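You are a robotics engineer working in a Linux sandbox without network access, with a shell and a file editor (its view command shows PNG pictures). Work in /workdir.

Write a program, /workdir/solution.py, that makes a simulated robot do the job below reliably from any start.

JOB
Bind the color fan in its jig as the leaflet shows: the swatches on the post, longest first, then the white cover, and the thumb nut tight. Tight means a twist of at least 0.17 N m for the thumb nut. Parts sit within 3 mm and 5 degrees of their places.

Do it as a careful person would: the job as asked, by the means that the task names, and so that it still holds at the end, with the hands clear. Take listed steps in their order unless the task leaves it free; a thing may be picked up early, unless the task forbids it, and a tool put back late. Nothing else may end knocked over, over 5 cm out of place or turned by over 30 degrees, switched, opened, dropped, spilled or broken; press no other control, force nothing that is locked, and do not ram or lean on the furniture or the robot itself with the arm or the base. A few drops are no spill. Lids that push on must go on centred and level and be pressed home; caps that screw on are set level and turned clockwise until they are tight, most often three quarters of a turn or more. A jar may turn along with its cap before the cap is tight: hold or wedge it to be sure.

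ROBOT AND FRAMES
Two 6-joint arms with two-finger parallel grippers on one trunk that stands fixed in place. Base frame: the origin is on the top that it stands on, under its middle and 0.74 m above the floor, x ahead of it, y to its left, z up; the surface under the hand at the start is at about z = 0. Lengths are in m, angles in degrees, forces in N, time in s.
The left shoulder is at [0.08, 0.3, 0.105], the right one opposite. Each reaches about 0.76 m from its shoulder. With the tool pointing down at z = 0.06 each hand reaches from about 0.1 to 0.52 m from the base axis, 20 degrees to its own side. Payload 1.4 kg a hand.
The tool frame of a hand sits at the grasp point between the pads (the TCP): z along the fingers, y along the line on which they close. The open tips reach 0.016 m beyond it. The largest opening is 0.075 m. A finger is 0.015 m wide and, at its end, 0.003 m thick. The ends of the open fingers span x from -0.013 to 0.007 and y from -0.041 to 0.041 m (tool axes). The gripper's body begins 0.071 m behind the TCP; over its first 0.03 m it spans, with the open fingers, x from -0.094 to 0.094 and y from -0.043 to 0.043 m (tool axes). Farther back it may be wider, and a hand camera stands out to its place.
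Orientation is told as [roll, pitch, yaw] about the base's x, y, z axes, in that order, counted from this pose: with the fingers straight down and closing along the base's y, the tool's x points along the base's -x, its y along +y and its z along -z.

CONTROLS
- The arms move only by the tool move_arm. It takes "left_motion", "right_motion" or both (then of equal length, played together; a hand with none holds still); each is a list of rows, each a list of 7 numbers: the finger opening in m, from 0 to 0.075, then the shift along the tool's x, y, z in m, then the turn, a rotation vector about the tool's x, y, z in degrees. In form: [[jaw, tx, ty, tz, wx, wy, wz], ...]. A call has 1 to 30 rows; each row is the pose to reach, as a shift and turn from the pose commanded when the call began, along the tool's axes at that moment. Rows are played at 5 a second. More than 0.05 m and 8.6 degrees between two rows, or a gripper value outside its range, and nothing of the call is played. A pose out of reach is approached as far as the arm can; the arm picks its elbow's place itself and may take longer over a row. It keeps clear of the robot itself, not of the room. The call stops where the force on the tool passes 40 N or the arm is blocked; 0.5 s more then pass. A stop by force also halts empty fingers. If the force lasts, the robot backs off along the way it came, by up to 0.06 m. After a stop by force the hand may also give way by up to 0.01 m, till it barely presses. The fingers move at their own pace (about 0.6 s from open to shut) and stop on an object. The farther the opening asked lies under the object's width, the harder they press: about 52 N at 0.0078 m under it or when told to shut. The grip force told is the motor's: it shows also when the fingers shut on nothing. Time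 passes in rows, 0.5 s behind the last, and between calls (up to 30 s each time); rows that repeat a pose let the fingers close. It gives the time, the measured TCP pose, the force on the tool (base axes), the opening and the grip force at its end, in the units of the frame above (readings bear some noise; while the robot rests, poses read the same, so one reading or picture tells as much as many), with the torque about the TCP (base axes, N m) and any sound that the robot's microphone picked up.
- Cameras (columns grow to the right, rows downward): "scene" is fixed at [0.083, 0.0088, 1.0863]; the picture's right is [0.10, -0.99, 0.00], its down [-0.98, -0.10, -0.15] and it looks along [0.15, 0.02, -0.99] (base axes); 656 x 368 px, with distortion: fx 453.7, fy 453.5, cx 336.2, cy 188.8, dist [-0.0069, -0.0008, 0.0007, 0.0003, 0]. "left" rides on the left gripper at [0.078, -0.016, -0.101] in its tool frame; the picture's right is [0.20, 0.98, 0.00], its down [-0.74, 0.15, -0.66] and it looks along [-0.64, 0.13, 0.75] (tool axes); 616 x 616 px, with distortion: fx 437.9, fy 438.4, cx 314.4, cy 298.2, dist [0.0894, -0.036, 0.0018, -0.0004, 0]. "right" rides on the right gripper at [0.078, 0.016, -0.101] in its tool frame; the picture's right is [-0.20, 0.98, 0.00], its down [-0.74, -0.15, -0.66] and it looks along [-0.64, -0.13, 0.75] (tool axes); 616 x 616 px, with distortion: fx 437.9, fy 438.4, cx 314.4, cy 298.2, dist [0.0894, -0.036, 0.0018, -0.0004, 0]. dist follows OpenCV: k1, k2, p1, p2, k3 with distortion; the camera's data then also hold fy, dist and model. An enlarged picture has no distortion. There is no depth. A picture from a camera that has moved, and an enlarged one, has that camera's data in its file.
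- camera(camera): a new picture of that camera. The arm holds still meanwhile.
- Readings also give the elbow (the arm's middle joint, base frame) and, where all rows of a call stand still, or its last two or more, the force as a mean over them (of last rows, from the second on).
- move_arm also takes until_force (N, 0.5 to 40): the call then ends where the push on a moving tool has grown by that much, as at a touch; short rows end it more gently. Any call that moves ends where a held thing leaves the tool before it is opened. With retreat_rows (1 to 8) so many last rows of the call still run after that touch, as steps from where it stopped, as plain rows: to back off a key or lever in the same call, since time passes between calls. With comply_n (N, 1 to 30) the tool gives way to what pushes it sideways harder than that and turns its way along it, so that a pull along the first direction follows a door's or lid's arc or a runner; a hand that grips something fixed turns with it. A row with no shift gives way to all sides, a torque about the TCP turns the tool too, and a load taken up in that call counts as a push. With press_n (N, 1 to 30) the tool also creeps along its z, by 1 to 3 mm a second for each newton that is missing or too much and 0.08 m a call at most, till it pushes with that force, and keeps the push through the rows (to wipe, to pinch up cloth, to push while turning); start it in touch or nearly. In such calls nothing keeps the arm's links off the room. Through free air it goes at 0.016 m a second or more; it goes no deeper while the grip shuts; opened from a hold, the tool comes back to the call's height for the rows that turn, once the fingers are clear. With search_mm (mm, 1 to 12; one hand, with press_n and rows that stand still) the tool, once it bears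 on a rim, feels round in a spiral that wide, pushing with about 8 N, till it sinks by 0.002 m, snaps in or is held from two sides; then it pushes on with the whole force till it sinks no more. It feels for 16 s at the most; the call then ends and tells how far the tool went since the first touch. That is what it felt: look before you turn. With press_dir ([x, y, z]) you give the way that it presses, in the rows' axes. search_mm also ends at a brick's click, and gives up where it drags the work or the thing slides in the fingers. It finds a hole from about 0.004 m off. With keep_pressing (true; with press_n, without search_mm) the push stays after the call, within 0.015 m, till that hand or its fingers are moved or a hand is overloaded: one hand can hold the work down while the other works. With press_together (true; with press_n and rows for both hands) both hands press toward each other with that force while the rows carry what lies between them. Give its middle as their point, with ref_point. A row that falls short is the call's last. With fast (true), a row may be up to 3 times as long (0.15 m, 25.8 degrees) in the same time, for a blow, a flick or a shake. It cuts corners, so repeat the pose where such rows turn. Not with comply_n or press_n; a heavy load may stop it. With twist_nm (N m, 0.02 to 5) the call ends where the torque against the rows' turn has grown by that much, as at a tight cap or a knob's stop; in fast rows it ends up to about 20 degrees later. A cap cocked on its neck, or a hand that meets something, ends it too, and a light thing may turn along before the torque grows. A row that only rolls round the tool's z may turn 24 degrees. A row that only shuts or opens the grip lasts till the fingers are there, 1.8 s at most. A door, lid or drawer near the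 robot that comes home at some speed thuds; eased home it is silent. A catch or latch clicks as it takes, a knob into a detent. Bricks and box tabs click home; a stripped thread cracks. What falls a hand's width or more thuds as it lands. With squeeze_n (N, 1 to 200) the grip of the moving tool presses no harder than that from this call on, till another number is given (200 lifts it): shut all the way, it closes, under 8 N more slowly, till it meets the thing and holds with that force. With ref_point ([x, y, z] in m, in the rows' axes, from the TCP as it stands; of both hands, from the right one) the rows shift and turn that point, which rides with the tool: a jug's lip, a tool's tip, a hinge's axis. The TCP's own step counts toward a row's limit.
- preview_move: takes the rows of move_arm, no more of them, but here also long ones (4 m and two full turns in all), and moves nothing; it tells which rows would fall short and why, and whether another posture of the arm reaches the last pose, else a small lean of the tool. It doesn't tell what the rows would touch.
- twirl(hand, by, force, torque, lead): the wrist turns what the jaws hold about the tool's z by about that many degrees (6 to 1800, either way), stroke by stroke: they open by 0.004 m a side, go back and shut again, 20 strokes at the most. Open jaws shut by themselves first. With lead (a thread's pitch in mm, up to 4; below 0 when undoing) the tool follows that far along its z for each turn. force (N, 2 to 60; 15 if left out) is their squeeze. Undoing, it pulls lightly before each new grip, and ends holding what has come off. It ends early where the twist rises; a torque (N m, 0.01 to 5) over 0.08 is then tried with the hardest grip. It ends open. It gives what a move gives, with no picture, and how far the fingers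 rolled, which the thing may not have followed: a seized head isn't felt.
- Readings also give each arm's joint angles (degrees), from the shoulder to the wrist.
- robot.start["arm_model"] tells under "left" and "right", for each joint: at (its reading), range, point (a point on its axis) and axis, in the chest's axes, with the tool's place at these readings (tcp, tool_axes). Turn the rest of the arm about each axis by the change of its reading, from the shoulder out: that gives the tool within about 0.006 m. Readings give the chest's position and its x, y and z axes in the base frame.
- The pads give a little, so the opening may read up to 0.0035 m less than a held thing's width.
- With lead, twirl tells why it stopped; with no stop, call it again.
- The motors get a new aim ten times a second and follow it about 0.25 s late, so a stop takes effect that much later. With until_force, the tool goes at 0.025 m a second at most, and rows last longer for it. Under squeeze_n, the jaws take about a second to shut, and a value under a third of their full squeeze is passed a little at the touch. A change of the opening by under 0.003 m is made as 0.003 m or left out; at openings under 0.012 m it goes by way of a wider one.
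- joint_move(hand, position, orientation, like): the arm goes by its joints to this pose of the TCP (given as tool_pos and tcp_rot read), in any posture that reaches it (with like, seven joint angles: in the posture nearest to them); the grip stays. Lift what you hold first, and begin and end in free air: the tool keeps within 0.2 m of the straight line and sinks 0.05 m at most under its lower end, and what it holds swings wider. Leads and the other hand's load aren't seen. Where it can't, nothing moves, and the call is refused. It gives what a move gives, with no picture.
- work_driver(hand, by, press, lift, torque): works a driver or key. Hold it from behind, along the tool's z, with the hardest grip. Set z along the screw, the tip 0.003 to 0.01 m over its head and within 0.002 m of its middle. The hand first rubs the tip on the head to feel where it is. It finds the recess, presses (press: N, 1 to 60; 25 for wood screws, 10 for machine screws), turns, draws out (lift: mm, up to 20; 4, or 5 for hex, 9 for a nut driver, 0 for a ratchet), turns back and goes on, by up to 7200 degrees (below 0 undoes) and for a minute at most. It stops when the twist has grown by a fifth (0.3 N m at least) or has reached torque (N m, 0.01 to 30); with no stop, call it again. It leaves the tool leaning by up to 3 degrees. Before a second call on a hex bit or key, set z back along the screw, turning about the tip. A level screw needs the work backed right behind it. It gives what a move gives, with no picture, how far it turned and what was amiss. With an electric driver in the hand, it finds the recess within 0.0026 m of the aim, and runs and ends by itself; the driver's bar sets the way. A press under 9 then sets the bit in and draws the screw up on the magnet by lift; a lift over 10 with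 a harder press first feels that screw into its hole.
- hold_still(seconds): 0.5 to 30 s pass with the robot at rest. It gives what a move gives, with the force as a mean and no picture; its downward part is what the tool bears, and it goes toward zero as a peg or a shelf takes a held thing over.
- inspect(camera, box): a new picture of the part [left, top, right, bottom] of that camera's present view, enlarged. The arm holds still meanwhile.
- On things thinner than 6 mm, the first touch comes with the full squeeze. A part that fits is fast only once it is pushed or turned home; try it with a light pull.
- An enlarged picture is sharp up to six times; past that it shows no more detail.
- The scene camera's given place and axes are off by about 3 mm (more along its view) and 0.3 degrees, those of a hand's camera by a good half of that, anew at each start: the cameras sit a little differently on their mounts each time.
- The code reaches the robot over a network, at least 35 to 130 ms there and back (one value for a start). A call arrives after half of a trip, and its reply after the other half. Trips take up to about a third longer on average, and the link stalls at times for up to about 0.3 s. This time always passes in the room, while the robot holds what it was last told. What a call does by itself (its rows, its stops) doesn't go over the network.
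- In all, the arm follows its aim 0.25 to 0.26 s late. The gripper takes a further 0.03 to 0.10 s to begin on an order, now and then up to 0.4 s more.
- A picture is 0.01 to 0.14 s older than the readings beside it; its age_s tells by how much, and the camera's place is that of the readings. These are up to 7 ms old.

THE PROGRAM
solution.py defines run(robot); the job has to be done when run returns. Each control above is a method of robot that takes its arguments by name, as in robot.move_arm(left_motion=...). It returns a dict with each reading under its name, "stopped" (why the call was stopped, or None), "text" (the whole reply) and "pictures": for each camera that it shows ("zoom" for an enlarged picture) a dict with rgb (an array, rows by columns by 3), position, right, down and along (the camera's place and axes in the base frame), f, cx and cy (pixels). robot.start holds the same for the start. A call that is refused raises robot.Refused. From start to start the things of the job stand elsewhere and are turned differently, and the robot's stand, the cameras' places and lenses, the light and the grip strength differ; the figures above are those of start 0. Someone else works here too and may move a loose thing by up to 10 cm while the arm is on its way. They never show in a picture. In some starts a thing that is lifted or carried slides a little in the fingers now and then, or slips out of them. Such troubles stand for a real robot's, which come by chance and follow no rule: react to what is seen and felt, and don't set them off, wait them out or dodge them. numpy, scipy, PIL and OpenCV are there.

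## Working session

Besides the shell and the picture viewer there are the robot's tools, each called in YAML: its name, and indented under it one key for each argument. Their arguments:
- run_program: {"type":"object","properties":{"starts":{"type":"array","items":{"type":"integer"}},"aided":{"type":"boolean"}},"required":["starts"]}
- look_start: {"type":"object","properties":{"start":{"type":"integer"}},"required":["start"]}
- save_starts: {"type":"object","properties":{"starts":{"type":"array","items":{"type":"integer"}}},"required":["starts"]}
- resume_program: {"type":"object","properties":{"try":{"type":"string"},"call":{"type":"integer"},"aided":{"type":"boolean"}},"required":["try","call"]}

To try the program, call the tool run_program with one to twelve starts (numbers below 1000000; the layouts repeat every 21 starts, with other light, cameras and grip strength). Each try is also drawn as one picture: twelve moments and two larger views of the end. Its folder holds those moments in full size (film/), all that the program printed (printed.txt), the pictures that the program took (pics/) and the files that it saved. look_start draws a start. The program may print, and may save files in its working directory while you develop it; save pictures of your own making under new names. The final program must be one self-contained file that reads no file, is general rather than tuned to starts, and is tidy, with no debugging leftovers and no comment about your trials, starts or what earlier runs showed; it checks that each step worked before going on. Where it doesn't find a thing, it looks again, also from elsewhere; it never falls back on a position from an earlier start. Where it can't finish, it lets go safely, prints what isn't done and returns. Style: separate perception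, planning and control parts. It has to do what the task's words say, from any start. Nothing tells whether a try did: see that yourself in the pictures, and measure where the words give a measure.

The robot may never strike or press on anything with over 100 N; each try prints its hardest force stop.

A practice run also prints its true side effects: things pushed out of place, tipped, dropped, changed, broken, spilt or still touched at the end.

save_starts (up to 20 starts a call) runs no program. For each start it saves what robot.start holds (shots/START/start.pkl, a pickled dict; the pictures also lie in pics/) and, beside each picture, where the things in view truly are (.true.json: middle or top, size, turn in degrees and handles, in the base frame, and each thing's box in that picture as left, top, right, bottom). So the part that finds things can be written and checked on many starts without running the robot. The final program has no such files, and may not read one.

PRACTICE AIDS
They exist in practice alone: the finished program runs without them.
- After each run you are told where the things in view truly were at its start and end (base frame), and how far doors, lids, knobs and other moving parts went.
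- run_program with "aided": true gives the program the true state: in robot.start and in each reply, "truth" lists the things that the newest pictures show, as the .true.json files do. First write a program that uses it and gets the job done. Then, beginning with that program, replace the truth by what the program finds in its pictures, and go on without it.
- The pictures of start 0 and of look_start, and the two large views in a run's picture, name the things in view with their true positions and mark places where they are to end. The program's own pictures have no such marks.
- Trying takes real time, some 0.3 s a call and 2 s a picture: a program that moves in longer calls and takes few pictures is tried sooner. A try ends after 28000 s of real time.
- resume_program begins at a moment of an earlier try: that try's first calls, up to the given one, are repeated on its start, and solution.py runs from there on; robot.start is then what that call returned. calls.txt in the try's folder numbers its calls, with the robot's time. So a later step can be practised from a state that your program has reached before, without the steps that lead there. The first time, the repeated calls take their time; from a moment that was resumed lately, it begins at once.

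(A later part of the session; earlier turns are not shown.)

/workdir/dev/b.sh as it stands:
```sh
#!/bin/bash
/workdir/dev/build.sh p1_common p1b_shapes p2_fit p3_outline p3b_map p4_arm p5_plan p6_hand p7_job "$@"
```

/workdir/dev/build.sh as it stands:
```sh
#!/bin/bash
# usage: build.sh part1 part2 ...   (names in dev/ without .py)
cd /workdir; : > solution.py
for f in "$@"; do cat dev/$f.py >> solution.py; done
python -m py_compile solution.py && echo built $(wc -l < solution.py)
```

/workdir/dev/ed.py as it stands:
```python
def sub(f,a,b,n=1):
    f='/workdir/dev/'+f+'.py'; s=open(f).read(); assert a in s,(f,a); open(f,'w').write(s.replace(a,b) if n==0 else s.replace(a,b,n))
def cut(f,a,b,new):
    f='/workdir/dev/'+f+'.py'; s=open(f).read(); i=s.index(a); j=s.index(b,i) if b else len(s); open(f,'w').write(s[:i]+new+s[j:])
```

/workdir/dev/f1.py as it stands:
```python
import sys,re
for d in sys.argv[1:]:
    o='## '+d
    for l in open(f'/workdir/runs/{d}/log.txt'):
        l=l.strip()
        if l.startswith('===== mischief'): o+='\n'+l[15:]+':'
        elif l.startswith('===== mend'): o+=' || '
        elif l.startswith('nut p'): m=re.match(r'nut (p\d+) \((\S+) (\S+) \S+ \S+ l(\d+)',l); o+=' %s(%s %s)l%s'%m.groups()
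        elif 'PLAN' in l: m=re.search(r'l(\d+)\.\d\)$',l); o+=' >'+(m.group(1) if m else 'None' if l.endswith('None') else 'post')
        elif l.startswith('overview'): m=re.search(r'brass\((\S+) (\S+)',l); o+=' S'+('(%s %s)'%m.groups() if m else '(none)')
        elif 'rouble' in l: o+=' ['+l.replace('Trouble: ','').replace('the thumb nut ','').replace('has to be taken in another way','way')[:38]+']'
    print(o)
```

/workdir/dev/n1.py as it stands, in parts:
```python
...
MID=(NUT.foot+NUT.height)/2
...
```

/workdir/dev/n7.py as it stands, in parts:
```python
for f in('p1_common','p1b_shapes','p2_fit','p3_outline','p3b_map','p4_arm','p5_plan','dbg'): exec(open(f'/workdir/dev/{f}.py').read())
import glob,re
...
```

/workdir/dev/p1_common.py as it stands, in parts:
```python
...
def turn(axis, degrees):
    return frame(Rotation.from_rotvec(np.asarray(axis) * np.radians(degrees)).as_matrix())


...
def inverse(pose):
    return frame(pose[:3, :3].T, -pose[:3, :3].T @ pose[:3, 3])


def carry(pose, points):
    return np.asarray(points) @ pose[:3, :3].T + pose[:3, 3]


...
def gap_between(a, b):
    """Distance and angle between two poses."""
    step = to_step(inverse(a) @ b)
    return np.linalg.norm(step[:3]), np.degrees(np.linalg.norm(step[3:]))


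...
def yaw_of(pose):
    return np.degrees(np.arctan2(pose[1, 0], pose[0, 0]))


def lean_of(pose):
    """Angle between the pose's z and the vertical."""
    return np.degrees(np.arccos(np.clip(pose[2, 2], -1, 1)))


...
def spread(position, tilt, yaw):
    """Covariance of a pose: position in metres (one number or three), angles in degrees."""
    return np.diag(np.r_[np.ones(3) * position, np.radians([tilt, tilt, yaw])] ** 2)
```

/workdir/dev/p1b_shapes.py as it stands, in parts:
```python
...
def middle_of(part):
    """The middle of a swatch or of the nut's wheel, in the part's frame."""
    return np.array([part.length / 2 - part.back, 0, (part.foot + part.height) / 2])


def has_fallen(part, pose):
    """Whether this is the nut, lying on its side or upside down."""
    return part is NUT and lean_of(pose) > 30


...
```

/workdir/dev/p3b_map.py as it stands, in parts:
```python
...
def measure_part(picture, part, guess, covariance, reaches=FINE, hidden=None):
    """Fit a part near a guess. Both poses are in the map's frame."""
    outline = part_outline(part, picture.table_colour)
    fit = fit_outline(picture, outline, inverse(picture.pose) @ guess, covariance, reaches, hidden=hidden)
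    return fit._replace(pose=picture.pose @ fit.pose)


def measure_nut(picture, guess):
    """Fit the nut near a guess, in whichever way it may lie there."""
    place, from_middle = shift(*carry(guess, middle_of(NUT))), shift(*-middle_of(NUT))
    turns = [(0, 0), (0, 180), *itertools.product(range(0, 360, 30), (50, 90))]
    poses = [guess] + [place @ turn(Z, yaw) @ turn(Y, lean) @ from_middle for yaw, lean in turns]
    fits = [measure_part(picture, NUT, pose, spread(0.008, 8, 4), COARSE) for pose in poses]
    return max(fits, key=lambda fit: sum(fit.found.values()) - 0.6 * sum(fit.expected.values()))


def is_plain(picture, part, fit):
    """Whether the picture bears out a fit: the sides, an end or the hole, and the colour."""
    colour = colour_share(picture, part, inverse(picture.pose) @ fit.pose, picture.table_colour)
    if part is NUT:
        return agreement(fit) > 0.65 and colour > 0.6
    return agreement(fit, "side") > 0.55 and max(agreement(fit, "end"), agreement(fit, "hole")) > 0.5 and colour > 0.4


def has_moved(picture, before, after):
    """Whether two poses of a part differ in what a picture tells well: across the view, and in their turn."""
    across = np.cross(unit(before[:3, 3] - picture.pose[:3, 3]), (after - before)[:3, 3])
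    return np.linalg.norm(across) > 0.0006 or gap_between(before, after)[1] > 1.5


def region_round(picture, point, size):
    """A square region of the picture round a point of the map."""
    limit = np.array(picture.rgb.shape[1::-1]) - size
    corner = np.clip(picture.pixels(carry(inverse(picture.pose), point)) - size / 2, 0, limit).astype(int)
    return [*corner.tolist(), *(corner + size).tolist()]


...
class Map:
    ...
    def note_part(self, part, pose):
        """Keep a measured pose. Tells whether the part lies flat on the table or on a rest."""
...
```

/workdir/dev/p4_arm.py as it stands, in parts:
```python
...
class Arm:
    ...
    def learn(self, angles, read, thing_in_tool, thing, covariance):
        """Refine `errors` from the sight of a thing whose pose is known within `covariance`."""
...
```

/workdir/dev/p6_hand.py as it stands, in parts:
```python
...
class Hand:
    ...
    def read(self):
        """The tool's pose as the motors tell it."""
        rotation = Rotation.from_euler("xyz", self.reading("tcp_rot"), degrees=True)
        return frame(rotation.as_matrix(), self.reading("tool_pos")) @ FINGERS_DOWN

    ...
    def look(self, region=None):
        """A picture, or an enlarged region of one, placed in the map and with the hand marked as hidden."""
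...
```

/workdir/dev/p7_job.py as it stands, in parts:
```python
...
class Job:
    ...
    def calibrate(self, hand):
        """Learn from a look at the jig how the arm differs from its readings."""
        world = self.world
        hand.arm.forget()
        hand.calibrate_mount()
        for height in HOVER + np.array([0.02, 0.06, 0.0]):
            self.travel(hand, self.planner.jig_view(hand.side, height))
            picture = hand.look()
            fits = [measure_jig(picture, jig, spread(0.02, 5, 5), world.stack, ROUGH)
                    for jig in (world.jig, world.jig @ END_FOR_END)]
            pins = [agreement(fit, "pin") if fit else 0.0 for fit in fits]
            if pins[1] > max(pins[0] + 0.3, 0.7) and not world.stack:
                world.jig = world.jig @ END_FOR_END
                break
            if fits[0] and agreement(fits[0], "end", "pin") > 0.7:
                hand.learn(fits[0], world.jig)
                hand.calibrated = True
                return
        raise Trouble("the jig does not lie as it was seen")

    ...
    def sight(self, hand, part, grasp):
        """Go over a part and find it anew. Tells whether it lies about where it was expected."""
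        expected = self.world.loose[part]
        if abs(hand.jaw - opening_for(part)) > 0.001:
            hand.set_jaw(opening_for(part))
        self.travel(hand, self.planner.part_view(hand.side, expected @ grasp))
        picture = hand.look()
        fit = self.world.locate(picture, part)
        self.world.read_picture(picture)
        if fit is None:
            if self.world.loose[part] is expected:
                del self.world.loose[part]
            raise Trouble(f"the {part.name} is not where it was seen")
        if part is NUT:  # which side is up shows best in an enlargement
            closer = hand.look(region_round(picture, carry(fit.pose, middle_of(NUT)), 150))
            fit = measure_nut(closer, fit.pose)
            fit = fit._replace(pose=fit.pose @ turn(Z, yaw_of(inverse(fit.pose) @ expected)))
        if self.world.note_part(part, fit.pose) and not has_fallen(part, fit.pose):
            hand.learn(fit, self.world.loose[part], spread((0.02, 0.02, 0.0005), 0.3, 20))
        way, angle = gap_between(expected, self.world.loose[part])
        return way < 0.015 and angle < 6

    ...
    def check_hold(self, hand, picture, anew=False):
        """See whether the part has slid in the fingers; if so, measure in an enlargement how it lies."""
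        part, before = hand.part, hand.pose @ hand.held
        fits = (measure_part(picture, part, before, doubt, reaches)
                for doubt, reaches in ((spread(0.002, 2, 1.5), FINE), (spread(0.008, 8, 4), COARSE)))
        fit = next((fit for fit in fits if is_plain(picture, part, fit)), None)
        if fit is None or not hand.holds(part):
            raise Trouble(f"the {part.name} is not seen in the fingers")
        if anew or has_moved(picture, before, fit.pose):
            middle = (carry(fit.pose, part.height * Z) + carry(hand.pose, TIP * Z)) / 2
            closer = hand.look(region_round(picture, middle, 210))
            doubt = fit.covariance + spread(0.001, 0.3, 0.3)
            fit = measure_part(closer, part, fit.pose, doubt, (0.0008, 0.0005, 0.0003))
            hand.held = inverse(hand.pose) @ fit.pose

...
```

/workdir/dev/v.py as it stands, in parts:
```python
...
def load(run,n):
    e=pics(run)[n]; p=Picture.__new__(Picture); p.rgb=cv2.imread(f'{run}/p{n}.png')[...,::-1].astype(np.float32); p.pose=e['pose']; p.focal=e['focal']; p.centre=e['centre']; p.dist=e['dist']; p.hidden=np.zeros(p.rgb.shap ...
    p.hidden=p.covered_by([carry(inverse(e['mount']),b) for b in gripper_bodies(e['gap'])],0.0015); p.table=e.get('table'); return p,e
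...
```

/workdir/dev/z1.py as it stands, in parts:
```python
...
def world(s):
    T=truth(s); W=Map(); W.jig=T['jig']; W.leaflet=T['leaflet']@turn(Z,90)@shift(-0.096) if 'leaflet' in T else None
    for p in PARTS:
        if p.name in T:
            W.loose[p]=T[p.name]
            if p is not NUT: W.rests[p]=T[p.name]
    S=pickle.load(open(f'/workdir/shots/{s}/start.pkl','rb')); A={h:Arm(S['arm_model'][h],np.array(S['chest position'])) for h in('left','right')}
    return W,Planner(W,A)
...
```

```bash
cd /workdir; cat /tmp/bash_jobs.1000/58ee18c46ab7/std*; cat > dev/n9.py <<'E'
exec(open('/workdir/dev/n1.py').read().split("if __name__=='__main__':\n    run=")[0])
R=pickle.load(open('/tmp/n8.pkl','rb')); K=len(R[0][2]); bad=np.zeros((K,4),int)
def dev(a,b): return np.degrees(np.arccos(np.clip(a[:3,2]@b[:3,2],-1,1))),np.linalg.norm(carry(a,MID*Z)-carry(b,MID*Z))*1e3
for name,n,res in R:
    zs=[r for r in res if r[3] is not None]
    ref=max(zs,key=lambda r:r[5])[3] if zs else max(res,key=lambda r:r[6])[0]
    line=''; any_=False
    for k,r in enumerate(res):
        a,d=dev(r[0],ref); bw=a>10 or d>5; bad[k,0]+=not r[2]; bad[k,1]+=bw
        t=' | %s%.2f a%.0f d%.0f'%('' if r[2] else 'N',r[1],a,d)
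        if r[3] is not None:
            a,d=dev(r[3],ref); bad[k,2]+=a>5 or d>3; bad[k,3]+=a>10 or d>6; t+=' Z%.2f a%.0f d%.0f'%(r[4],a,d); any_|=a>5 or d>3
        any_|=not r[2]; line+=t
    if any_: print(name[2:],n,'l%.0f'%lean_of(ref),line)
print('notplain, wide bad, zoom off, zoom bad'); print(bad)
E
python dev/n9.py
```

```text
real	12m13.615s
user	23m52.437s
sys	0m0.349s
154
7_start17 0 l83  | N0.01 a30 d1 Z0.03 a173 d1 | N0.01 a30 d1 Z0.03 a173 d1 | N0.01 a30 d1 Z0.03 a173 d1 | N0.05 a30 d1 Z0.22 a0 d0 | N0.01 a30 d1 Z0.03 a173 d1 | N0.01 a30 d1 Z0.03 a173 d1
7_start17 9 l1  | N0.49 a37 d27 Z0.98 a0 d0 | N0.49 a37 d27 Z0.98 a0 d0 | N0.31 a91 d31 Z0.40 a49 d26 | N0.49 a37 d27 Z0.99 a0 d0 | N0.30 a91 d34 Z0.45 a44 d27 | N0.30 a91 d34 Z0.45 a44 d27
8_start0 57 l91  | N0.12 a0 d0 Z0.00 a0 d0 | N0.12 a0 d0 Z0.00 a0 d0 | N0.12 a0 d0 Z0.00 a0 d0 | N0.12 a0 d0 Z0.00 a133 d0 | N0.12 a1 d0 Z0.00 a1 d0 | N0.12 a1 d0 Z0.00 a1 d0
8_start0 68 l90  | N0.57 a89 d3 Z0.93 a0 d1 | 0.66 a1 d2 Z0.94 a0 d1 | N0.59 a4 d4 Z0.93 a0 d1 | 0.72 a1 d2 Z0.94 a0 d1 | N0.57 a4 d4 Z0.95 a0 d0 | 0.72 a1 d2 Z0.97 a0 d1
8_start10 38 l90  | 0.75 a1 d4 Z0.76 a2 d3 | 0.75 a1 d4 Z0.96 a0 d0 | 0.75 a1 d3 Z0.77 a2 d3 | 0.92 a1 d1 Z0.76 a2 d3 | 0.74 a1 d4 Z0.93 a6 d2 | 0.74 a1 d4 Z0.93 a6 d2
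8_start10 68 l90  | 0.76 a0 d4 Z0.84 a0 d0 | 0.76 a0 d4 Z0.84 a0 d0 | N0.60 a1 d2 Z0.91 a0 d0 | 0.74 a1 d3 Z0.97 a0 d0 | 0.75 a0 d4 Z0.96 a0 d0 | 0.75 a0 d4 Z0.96 a0 d0
8_start14 1 l90  | N0.00 a0 d0 Z0.00 a0 d0 | N0.00 a0 d0 Z0.00 a0 d0 | N0.00 a0 d0 Z0.00 a0 d0 | N0.00 a0 d0 Z0.00 a132 d0 | N0.06 a90 d2 Z0.00 a90 d2 | N0.06 a90 d2 Z0.00 a90 d2
8_start14 10 l91  | 0.77 a2 d5 Z0.81 a3 d6 | 0.77 a2 d5 Z0.81 a3 d6 | 0.68 a0 d3 Z0.82 a4 d2 | 0.81 a2 d5 Z0.84 a3 d5 | 0.78 a2 d5 Z0.90 a0 d0 | 0.78 a2 d5 Z0.90 a0 d0
8_start14 24 l90  | 0.81 a1 d1 Z0.74 a1 d1 | 0.81 a1 d1 Z0.96 a0 d0 | N0.62 a5 d10 Z0.97 a0 d0 | 0.81 a1 d1 Z0.98 a0 d0 | N0.60 a5 d9 Z0.98 a0 d0 | N0.60 a5 d9 Z0.98 a0 d0
8_start14 47 l86  | N0.21 a153 d18 Z0.21 a24 d5 | N0.21 a153 d18 Z0.21 a24 d5 | N0.16 a126 d22 Z0.25 a160 d17 | N0.21 a153 d18 Z0.42 a0 d0 | N0.15 a154 d17 Z0.13 a17 d12 | N0.15 a154 d17 Z0.16 a154 d18
8_start21 27 l89  | 0.77 a0 d5 Z0.86 a3 d4 | 0.77 a0 d5 Z0.86 a3 d4 | 0.77 a1 d5 Z0.89 a3 d4 | 0.85 a5 d5 Z0.85 a0 d0 | 0.79 a0 d5 Z0.97 a1 d1 | 0.79 a0 d5 Z0.97 a1 d1
9_start12 40 l90  | 0.90 a0 d2 Z0.63 a3 d4 | 0.90 a0 d2 Z1.00 a0 d0 | 0.90 a0 d2 Z0.64 a3 d4 | 0.91 a0 d2 Z1.00 a0 d0 | 0.91 a0 d2 Z1.00 a0 d0 | 0.91 a0 d2 Z1.00 a0 d0
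9_start12 42 l90  | 0.75 a2 d4 Z0.97 a0 d0 | 0.75 a2 d4 Z0.97 a0 d0 | 0.74 a1 d3 Z0.97 a0 d0 | 0.77 a3 d3 Z0.96 a0 d1 | 0.86 a4 d2 Z0.96 a0 d0 | 0.86 a4 d2 Z0.95 a5 d1
9_start12 58 l90  | 0.74 a3 d4 Z0.94 a0 d0 | 0.74 a3 d4 Z0.94 a0 d0 | N0.58 a0 d1 Z0.94 a0 d0 | 0.96 a0 d1 Z0.94 a0 d0 | 0.72 a1 d3 Z0.95 a0 d0 | 0.72 a1 d3 Z0.95 a0 d0
9_start18 32 l33  | N0.26 a56 d12 Z0.50 a5 d2 | N0.26 a56 d12 Z0.50 a5 d2 | N0.22 a74 d17 Z0.19 a82 d13 | N0.26 a56 d12 Z0.51 a0 d0 | N0.26 a115 d19 Z0.21 a52 d18 | N0.26 a115 d19 Z0.21 a52 d18
9_start18 57 l5  | 0.95 a1 d1 Z0.97 a0 d0 | 0.95 a1 d1 Z0.97 a0 d0 | 0.95 a1 d1 Z0.97 a6 d1 | 0.95 a1 d1 Z0.97 a0 d0 | 0.94 a1 d1 Z0.95 a1 d0 | 0.94 a1 d1 Z0.95 a1 d0
9_start3 1 l4  | N0.54 a55 d7 Z0.94 a2 d0 | N0.54 a55 d7 Z0.94 a2 d0 | N0.54 a55 d5 Z0.94 a1 d1 | N0.56 a55 d8 Z0.98 a0 d0 | N0.39 a89 d13 Z0.44 a89 d15 | N0.39 a89 d13 Z0.44 a89 d15
9_start6 19 l89  | N0.30 a86 d12 Z0.57 a8 d6 | N0.30 a86 d12 Z0.57 a8 d6 | N0.25 a94 d9 Z1.00 a0 d0 | N0.30 a86 d12 Z1.00 a0 d0 | N0.32 a88 d12 Z0.24 a89 d13 | N0.32 a88 d12 Z0.24 a89 d13
9_start6 21 l89  | 0.83 a1 d2 Z0.79 a2 d3 | 0.83 a1 d2 Z0.97 a0 d0 | N0.63 a1 d2 Z0.94 a0 d0 | 0.83 a1 d2 Z0.96 a0 d0 | N0.63 a1 d2 Z0.95 a0 d0 | 0.80 a1 d1 Z0.97 a0 d0
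9_start6 26 l89  | N0.36 a28 d20 Z1.00 a0 d0 | N0.36 a28 d20 Z1.00 a0 d0 | N0.43 a84 d13 Z1.00 a0 d0 | N0.36 a28 d20 Z1.00 a0 d0 | N0.30 a33 d16 Z0.21 a36 d13 | N0.30 a33 d16 Z0.21 a36 d13
9_start6 52 l96  | N0.36 a96 d19 Z0.26 a10 d17 | N0.36 a96 d19 Z0.26 a10 d17 | N0.32 a8 d8 Z0.43 a8 d10 | N0.24 a9 d5 Z0.39 a0 d0 | N0.26 a10 d10 Z0.39 a8 d10 | N0.26 a10 d10 Z0.39 a8 d10
9_start6 72 l83  | N0.12 a10 d3 Z0.17 a0 d0 | N0.12 a10 d3 Z0.17 a0 d0 | N0.12 a10 d13 Z0.05 a10 d13 | N0.16 a160 d13 Z0.19 a7 d8 | N0.11 a150 d13 Z0.16 a174 d15 | N0.11 a150 d13 Z0.16 a174 d15
9_start6 74 l93  | 0.92 a0 d1 Z0.94 a0 d0 | 0.96 a2 d1 Z0.90 a2 d4 | 0.76 a2 d1 Z0.97 a0 d0 | 0.96 a3 d1 Z0.95 a1 d0 | 0.96 a4 d2 Z0.92 a4 d1 | 0.96 a4 d2 Z0.92 a4 d1
9_start6 77 l48  | N0.14 a52 d0 Z0.32 a6 d7 | N0.14 a52 d0 Z0.32 a6 d7 | N0.15 a51 d1 Z0.34 a0 d0 | N0.15 a52 d0 Z0.24 a49 d2 | N0.22 a69 d2 Z0.12 a44 d2 | N0.22 a69 d2 Z0.12 a44 d2
9_start6 79 l90  | 0.79 a1 d4 Z0.89 a3 d3 | 0.79 a1 d4 Z0.89 a3 d3 | 0.80 a1 d4 Z0.83 a1 d2 | 0.79 a1 d3 Z0.95 a0 d0 | 0.75 a0 d3 Z0.95 a0 d0 | 0.75 a0 d3 Z0.95 a0 d0
9_start6 81 l91  | N0.62 a0 d0 | 0.77 a0 d0 | N0.64 a1 d1 | N0.63 a0 d0 | N0.62 a0 d0 | N0.62 a0 d0
9_start6 99 l85  | N0.13 a174 d5 Z0.19 a4 d11 | N0.13 a174 d5 Z0.19 a4 d11 | N0.13 a174 d5 Z0.18 a174 d8 | N0.14 a3 d3 Z0.16 a0 d0 | N0.14 a3 d3 Z0.17 a10 d5 | N0.14 a3 d3 Z0.12 a3 d3
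9_start6 101 l95  | 0.89 a0 d1 Z0.81 a3 d2 | 0.96 a3 d1 Z0.93 a5 d1 | 0.77 a2 d1 Z0.82 a4 d1 | 0.96 a4 d0 Z0.97 a0 d0 | 0.96 a5 d1 Z0.94 a5 d1 | 0.96 a5 d1 Z0.94 a5 d1
9_start9 15 l179  | 0.81 a179 d0 Z0.92 a179 d1 | 0.81 a179 d0 Z0.92 a179 d1 | 0.79 a179 d0 Z0.91 a0 d0 | 0.81 a179 d0 Z0.95 a0 d0 | 0.78 a179 d0 Z0.95 a0 d0 | 0.78 a179 d0 Z0.95 a0 d0
9_start9 27 l90  | N0.40 a172 d10 Z0.99 a0 d0 | N0.40 a172 d10 Z0.99 a0 d0 | N0.42 a170 d10 Z1.00 a0 d0 | N0.42 a46 d9 Z1.00 a0 d0 | N0.41 a13 d12 Z0.43 a9 d12 | N0.41 a13 d12 Z0.43 a9 d12
9_start9 45 l86  | N0.60 a0 d0 | N0.60 a0 d0 | N0.60 a1 d1 | N0.60 a0 d0 | N0.58 a3 d6 | N0.58 a3 d6
9_start9 57 l4  | 0.94 a1 d2 Z0.95 a1 d1 | 0.94 a1 d2 Z0.95 a1 d1 | 0.94 a1 d2 Z0.92 a0 d0 | 0.94 a1 d2 Z0.95 a1 d1 | 0.93 a1 d2 Z0.90 a5 d1 | 0.93 a1 d2 Z0.97 a0 d0
notplain, wide bad, zoom off, zoom bad
[[17 15 13  7]
 [15 14 12  7]
 [21 19 11  7]
 [16 12  5  4]
 [19 18 16 12]
 [17 18 16 12]]
```

```bash
cd /workdir; mkdir -p dev/bak29; cp dev/p*.py dev/bak29/; cat > /tmp/ed1.py <<'E'
exec(open('/workdir/dev/ed.py').read())
sub('p3b_map','''    """Fit the nut near a guess, in whichever way it may lie there."""
    place,''','''    """Fit the nut near a guess, in whichever way it may lie there."""
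    def rating(fit):
        return sum(fit.found.values()) - 0.6 * sum(fit.expected.values())

    place,''')
sub('p3b_map','''    fits = [measure_part(picture, NUT, pose, spread(0.008, 8, 4), COARSE) for pose in poses]
    return max(fits, key=lambda fit: sum(fit.found.values()) - 0.6 * sum(fit.expected.values()))
''','''    fits = sorted((measure_part(picture, NUT, pose, spread(0.008, 8, 4), COARSE) for pose in poses), key=rating)[-4:]
    fits += [measure_part(picture, NUT, pose, spread(0.003, 4, 4), (0.0014, 0.001, 0.001, 0.0007))
             for pose in poses[:3] + [fit.pose for fit in fits]]
    return max(fits, key=rating)
''')
sub('p3b_map','''def has_moved(''','''def track_part(picture, part, pose, doubt, reaches=FINE):
    """Fit a part where it is expected, or failing that a little way off. None if it is not seen there."""
    fits = (measure_part(picture, part, pose, *search) for search in ((doubt, reaches), (spread(0.008, 8, 4), COARSE)))
    return next((fit for fit in fits if is_plain(picture, part, fit)), None)


def has_moved(''')
sub('p3b_map','''        lies_flat = gap_between(pose, rest)[1] < (12 if part is NUT else 4) and abs(height - support) < 0.007 \\''','''        lies_flat = gap_between(pose, rest)[1] < (12 if part is NUT else 4) and -0.012 < height - support < 0.007 \\''')
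sub('p7_job','''        picture = hand.look()
        fit = measure_part(picture, part, pose, spread(0.003, 1, 1.5), (0.005, *FINE))
        if not is_plain(picture, part, fit):
''','''        fit = track_part(hand.look(), part, pose, spread(0.003, 1, 1.5), (0.005, *FINE))
        if fit is None:
''')
sub('p7_job','''        fits = (measure_part(picture, part, before, doubt, reaches)
                for doubt, reaches in ((spread(0.002, 2, 1.5), FINE), (spread(0.008, 8, 4), COARSE)))
        fit = next((fit for fit in fits if is_plain(picture, part, fit)), None)
''','''        fit = track_part(picture, part, before, spread(0.002, 2, 1.5))
''')
sub('p7_job','''            closer = hand.look(region_round(picture, carry(fit.pose, middle_of(NUT)), 150))
            fit = measure_nut(closer, fit.pose)
            fit = fit._replace(pose=fit.pose @ turn(Z, yaw_of(inverse(fit.pose) @ expected)))
        if self.world.note_part(part, fit.pose) and not has_fallen(part, fit.pose):
            hand.learn(fit, self.world.loose[part], spread((0.02, 0.02, 0.0005), 0.3, 20))
''','''            fit = measure_nut(hand.look(region_round(picture, carry(fit.pose, middle_of(NUT)), 150)), fit.pose)
        seen = inverse(hand.pose) @ fit.pose
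        if self.world.note_part(part, fit.pose):
            doubt = spread((0.02, 0.02, 0.0005), 3 if part is NUT else 0.3, 20)
            hand.learn(fit, self.world.loose[part], in_axes_of(fit.pose, doubt))
        spin = yaw_of(inverse(fit.pose) @ expected) if part is NUT else 0
        self.world.note_part(part, hand.pose @ seen @ turn(Z, spin))
''')
sub('p1_common','''np.radians([tilt, tilt, yaw])] ** 2)
''','''np.radians([tilt, tilt, yaw])] ** 2)


def in_axes_of(pose, covariance):
    """A covariance that is given along the map's axes, along those of a pose."""
    axes = np.kron(np.eye(2), pose[:3, :3])
    return axes.T @ covariance @ axes
''')
E
python /tmp/ed1.py; cat dev/s5.py | head -40; cat dev/n4.py
```

```text
exec(open('/workdir/dev/v.py').read().split("if __name__")[0])
from multiprocessing import Pool
def fs(f): return '%.2f '%agreement(f)+' '.join('%s %d/%d'%(k[:2],f.found[k],f.expected[k]) for k in f.found)
def one(name):
    run='/workdir/runs/'+name; out=[]; rng=np.random.default_rng(0)
    for n,e in enumerate(pics(run)):
        if e['region'] is not None: continue
        for k,pose in dict(e['fits']).items():
            if k=='jig': continue
            p,_=load(run,n); part=PN[k]; f=measure_part(p,part,shift(*rng.normal(0,0.001,3))@pose,spread(0.003,1,1.5),(0.005,*FINE))
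            out.append((k,name,n,bool(is_plain(p,part,f)),gap_between(pose,f.pose)[0]*1e3,agreement(f),colour_share(p,part,inverse(p.pose)@f.pose,p.table_colour),fs(f)))
    return out
names=[os.path.basename(d) for d in sorted(glob.glob('/workdir/runs/02[23]_*'))]
with Pool(2) as P: R=sum(P.map(one,names),[])
for part in PARTS:
    r=[x for x in R if x[0]==part.name]; print(part.name,len(r),'moved pct',np.percentile([x[4] for x in r],[50,90,99]).round(2),'agree',np.percentile([x[5] for x in r],[0,1,10]).round(2),'colour',np.percentile([x[6] for x in r],[0,1,10]).round(2))
    for x in r:
        if not x[3]: print('   ',x[1],x[2],'%.1f col %.2f'%(x[4],x[6]),x[7])
exec(open('/workdir/dev/n1.py').read().split("if __name__=='__main__':\n    run=")[0])
new=find_part; G=dict(globals()); exec(open('/tmp/p3_old.py').read(),G); old=G['find_part']
for name in ('028_start14','028_start0','028_start10','028_start21'):
    run=rundir(name); P=pics(run); rows=[]
    for n,e in enumerate(P):
        if e['region'] is None or e['part'] or n==0: continue
        q,_=load(run,n); pose=measure_nut(q,e['fits'][0][1]).pose; p,_=load(run,n-1); c=carry(pose,MID*Z)
        view=TopView([p],[p.table_colour],(*c[:2],0.015),0.06,0.0015); a,b=old(view,NUT),new(view,NUT)
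        rows.append('l%d %.2f>%.2f'%(round(lean_of(pose)/90)*90,a[0],b[0]))
    print(name,' | '.join(sorted(rows)))
```

```bash
cd /workdir; time python dev/s5.py 2>&1 | tail -30; dev/b.sh dbg trace e14; python -m pyflakes solution.py 2>&1 | head
```

```text
red swatch 173 moved pct [0.04 0.28 3.04] agree [0.82 0.85 0.89] colour [0.93 0.93 0.95]
orange swatch 184 moved pct [0.04 0.23 1.51] agree [0.82 0.86 0.92] colour [0.65 0.85 0.98]
yellow swatch 174 moved pct [0.05 0.24 0.76] agree [0.83 0.9  0.94] colour [0.95 0.97 1.  ]
green swatch 182 moved pct [0.04 0.17 2.29] agree [0.67 0.77 0.9 ] colour [0.85 0.87 0.88]
blue swatch 148 moved pct [0.01 0.09 0.6 ] agree [0.7  0.78 0.93] colour [0.89 0.89 0.9 ]
white cover 168 moved pct [0.02 0.08 0.33] agree [0.59 0.79 0.93] colour [0.95 0.96 0.98]
    022_start2 70 0.8 col 1.00 0.59 en 17/39 ho 5/24 si 41/44
thumb nut 463 moved pct [0.08 0.2  2.95] agree [0.26 0.82 0.9 ] colour [0.36 0.9  1.  ]
    023_start1 129 1.7 col 0.36 0.35 br 8/18 ho 4/24 si 25/63
    023_start1 140 2.8 col 0.64 0.26 br 5/17 ho 4/17 si 14/53
built 2234
python3.13: No module named pyflakes
real	0m30.819s
user	0m56.328s
sys	0m0.861s
```

run_program:
  starts: [6,3,9,5]

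```text
start 6: the program ran to its end; ended at 558 s after 299 calls; force stops 0; side effects: none; picture: runs/030_start6/film.png
truly, at the start (base frame, m): red swatch middle [0.271, -0.443, 0.014], turned -93.0 degrees; orange swatch middle [0.298, 0.129, 0.014], turned -79.0 degrees; yellow swatch middle [0.165, 0.103, 0.014], turned -79.0 degrees; green swatch middle [0.339, -0.447, 0.014], turned -93.0 degrees; blue swatch middle [0.232, 0.116, 0.014], turned -79.0 degrees; fan front cover middle [0.203, -0.44, 0.014], turned -93.0 degrees; thumb nut middle [0.168, -0.145, 0.008], turned -26.0 degrees; drying rest middle [0.271, -0.443, 0.006], turned -93.0 degrees; drying rest middle [0.232, 0.116, 0.006], turned -79.0 degrees; fan back cover middle [0.318, -0.15, 0.028], turned -90.0 degrees
truly, at the end (base frame, m): red swatch middle [0.271, -0.443, 0.014], turned -93.0 degrees; orange swatch middle [0.298, 0.129, 0.014], turned -79.0 degrees; yellow swatch middle [0.165, 0.103, 0.014], turned -79.0 degrees; green swatch middle [0.339, -0.447, 0.014], turned -93.0 degrees; blue swatch middle [0.232, 0.116, 0.014], turned -79.0 degrees; fan front cover middle [0.203, -0.44, 0.014], turned -93.0 degrees; thumb nut middle [0.445, -0.327, 0.008], turned -44.0 degrees; drying rest middle [0.271, -0.443, 0.006], turned -93.0 degrees; fan back cover middle [0.318, -0.15, 0.028], turned -90.0 degrees; drying rest middle [0.232, 0.116, 0.006], turned -79.0 degrees
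 locate p86 (441 -326 -1.1 y0.1 l1.0) 0.97 br 16/16 ho 24/24 si 60/63
  nut p87 (441 -326 -0.8 y-1.7 l0.7) 1.00 br 17/17 ho 24/24 si 63/63
real time 1851

start 3: the program ran to its end; ended at 474 s after 242 calls; force stops 0; side effects: none; picture: runs/030_start3/film.png
truly, at the start (base frame, m): red swatch middle [0.368, -0.379, 0.014], turned -115.0 degrees; orange swatch middle [0.288, 0.171, 0.014], turned -82.0 degrees; yellow swatch middle [0.153, 0.152, 0.014], turned -82.0 degrees; green swatch middle [0.43, -0.408, 0.014], turned -115.0 degrees; blue swatch middle [0.221, 0.162, 0.014], turned -82.0 degrees; fan front cover middle [0.307, -0.35, 0.014], turned -115.0 degrees; thumb nut middle [0.117, -0.472, 0.008], turned -3.0 degrees; drying rest middle [0.368, -0.379, 0.006], turned -115.0 degrees; drying rest middle [0.221, 0.162, 0.006], turned -82.0 degrees; fan back cover middle [0.268, -0.1, 0.028], turned -90.0 degrees; fan leaflet middle [0.548, 0.012, 0.133], turned -77.0 degrees
truly, at the end (base frame, m): red swatch middle [0.368, -0.379, 0.014], turned -115.0 degrees; orange swatch middle [0.288, 0.171, 0.014], turned -82.0 degrees; yellow swatch middle [0.153, 0.152, 0.014], turned -82.0 degrees; green swatch middle [0.43, -0.408, 0.014], turned -115.0 degrees; blue swatch middle [0.221, 0.162, 0.014], turned -82.0 degrees; fan front cover middle [0.307, -0.35, 0.014], turned -115.0 degrees; thumb nut middle [0.37, -0.055, 0.008], turned 94.0 degrees; drying rest middle [0.368, -0.379, 0.006], turned -115.0 degrees; drying rest middle [0.221, 0.162, 0.006], turned -82.0 degrees
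 locate p71 (373 -47 -1.1 y1.0 l0.2) 0.97 br 15/15 ho 24/24 si 60/63
  nut p72 (373 -47 -0.6 y7.5 l0.7) 1.00 br 16/16 ho 24/24 si 63/63
real time 1452

start 9: the program ran to its end; ended at 371 s after 219 calls; force stops 0; side effects: none; picture: runs/030_start9/film.png
truly, at the start (base frame, m): red swatch middle [0.521, -0.362, 0.014], turned -60.0 degrees; orange swatch middle [0.236, 0.081, 0.014], turned -50.0 degrees; yellow swatch middle [0.131, -0.005, 0.014], turned -50.0 degrees; green swatch middle [0.58, -0.328, 0.014], turned -60.0 degrees; blue swatch middle [0.184, 0.038, 0.014], turned -50.0 degrees; fan front cover middle [0.462, -0.396, 0.014], turned -60.0 degrees; thumb nut middle [0.333, -0.008, 0.008], turned 31.0 degrees; fan back cover middle [0.402, -0.164, 0.028], turned -45.0 degrees; drying rest middle [0.521, -0.362, 0.006], turned -60.0 degrees; fan leaflet middle [0.587, 0.049, 0.133], turned -39.0 degrees; drying rest middle [0.184, 0.038, 0.006], turned -50.0 degrees
truly, at the end (base frame, m): red swatch middle [0.521, -0.362, 0.014], turned -60.0 degrees; orange swatch middle [0.236, 0.081, 0.014], turned -50.0 degrees; yellow swatch middle [0.131, -0.005, 0.014], turned -50.0 degrees; green swatch middle [0.58, -0.328, 0.014], turned -60.0 degrees; blue swatch middle [0.184, 0.038, 0.014], turned -50.0 degrees; fan front cover middle [0.462, -0.396, 0.014], turned -60.0 degrees; thumb nut middle [0.331, -0.332, 0.008], turned -46.0 degrees
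 locate p68 (329 -320 -2.2 y0.9 l0.8) 0.98 br 17/17 ho 24/24 si 61/63
  nut p69 (329 -321 -1.5 y2.3 l0.9) 1.00 br 16/16 ho 24/24 si 63/63
real time 1216

start 5: the program ran to its end; ended at 10 s after 16 calls; force stops 0; side effects: none; picture: runs/030_start5/film.png
truly, at the start (base frame, m): red swatch middle [0.549, -0.39, 0.014], turned -75.0 degrees; orange swatch middle [0.21, 0.087, 0.014], turned -17.0 degrees; yellow swatch middle [0.17, -0.043, 0.014], turned -17.0 degrees; green swatch middle [0.615, -0.372, 0.014], turned -75.0 degrees; blue swatch middle [0.19, 0.022, 0.014], turned -17.0 degrees; fan front cover middle [0.484, -0.407, 0.014], turned -75.0 degrees; thumb nut middle [0.709, -0.21, 0.008], turned 130.0 degrees; fan leaflet middle [0.558, 0.007, 0.133], turned -41.0 degrees; drying rest middle [0.19, 0.022, 0.006], turned -17.0 degrees; drying rest middle [0.549, -0.39, 0.006], turned -75.0 degrees; fan back cover middle [0.402, -0.164, 0.028], turned -45.0 degrees
truly, at the end (base frame, m): red swatch middle [0.549, -0.39, 0.014], turned -75.0 degrees; orange swatch middle [0.21, 0.087, 0.014], turned -17.0 degrees; yellow swatch middle [0.17, -0.043, 0.014], turned -17.0 degrees; green swatch middle [0.615, -0.372, 0.014], turned -75.0 degrees; blue swatch middle [0.19, 0.022, 0.014], turned -17.0 degrees; fan front cover middle [0.484, -0.407, 0.014], turned -75.0 degrees; thumb nut middle [0.709, -0.21, 0.008], turned 130.0 degrees
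           ~~~^^^^^^^^^^^^^^^^^^^^^^^^^
ValueError: min() iterable argument is empty
real time 37
```

```bash
cd /workdir; python dev/f1.py 030_start6 030_start3 030_start9; tail -12 runs/030_start5/log.txt | cut -c1-200
```

```text
## 030_start6 S(166 -146)
flip: p2(163 -145)l0 p10(395 120)l89 ||  S(439 -294) >post p17(442 -299)l178 [way.] >105 >105 p19(443 -299)l179 >15 >15 p26(430 -340)l90 >post p33(443 -328)l1
rim: p35(443 -328)l1 ||  S(none) >post p44(436 -320)l89 [way.] >15 >15 p46(432 -319)l89 >post p53(441 -333)l1
drop: p55(440 -333)l3 ||  S(none) >post p61(438 -337)l90 [way.] >15 >15 p63(439 -338)l90 >post p70(443 -329)l0
drop: p72(441 -326)l0 ||  S(none) >post p78(443 -320)l90 [way.] >15 >15 p80(442 -319)l89 >post p87(441 -326)l0
## 030_start3 S(120 -462)
flip: p2(124 -471)l4 [mischief trouble is not where it was a] ||  S(none) >post p20(105 -554)l1
rim: p22(104 -555)l2 ||  S(387 -54) >post p29(384 -48)l91 [way.] >30 >30 p31(383 -49)l87 >post p39(374 -52)l1
drop: p41(370 -50)l1 ||  S(384 -80) >post p47(387 -77)l179 [way.] >105 >105 p49(385 -75)l178 >30 >30 p56(381 -75)l89 >post p63(372 -53)l0
drop: p65(369 -51)l1 ||  S(373 -48) >post p72(373 -47)l0
## 030_start9 S(332 1)
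flip: p2(394 32)l1 p4(394 29)l0 p11(296 -261)l89 ||  S(292 -269) >post p18(294 -269)l178 [way.] >105 >105 p20(290 -268)l177 >15 >15 p30(284 -253)l90 >post p37(321 -295)l0
rim: p39(320 -291)l5 ||  S(328 -298) >post p46(331 -304)l90 [way.] >15 >15 p48(331 -307)l90 >post p55(321 -308)l0
drop: p57(319 -307)l6 ||  S(320 -311) >post p62(322 -311)l0
drop: p64(320 -309)l4 ||  S(330 -322) >post p69(329 -321)l0
         ~~~~^^^^^^^^^^^^
  File "solution.py", line 2228, in _run
    if kind=='flip': quarter(80); quarter(170)
                     ~~~~~~~^^^^
  File "solution.py", line 2210, in quarter
    def quarter(goal): j.carry_out(_tipping(j.planner,goal),NUT)
                                   ~~~~~~~~^^^^^^^^^^^^^^^^
  File "solution.py", line 2207, in _tipping
    return min(plans,key=lambda p:p[0])[1]
           ~~~^^^^^^^^^^^^^^^^^^^^^^^^^
ValueError: min() iterable argument is empty
real time 37
```

```bash
cd /workdir; dev/b.sh dbg trace; tail -5 solution.py | cut -c1-120; ls dev/*.py | tr '\n' ' '
```

```text
built 2197
    for h in j.hands.values(): h.readings.update(now); h.aim=h.read
    if 'left_tool_pos' not in now: h.readings.update(R.hold_still(seconds=0.5))
    for h in j.hands.values(): h.aim=h.read
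    if 'aim' in s: j.hands[s['side']].aim=s['aim']
    return j,s
```

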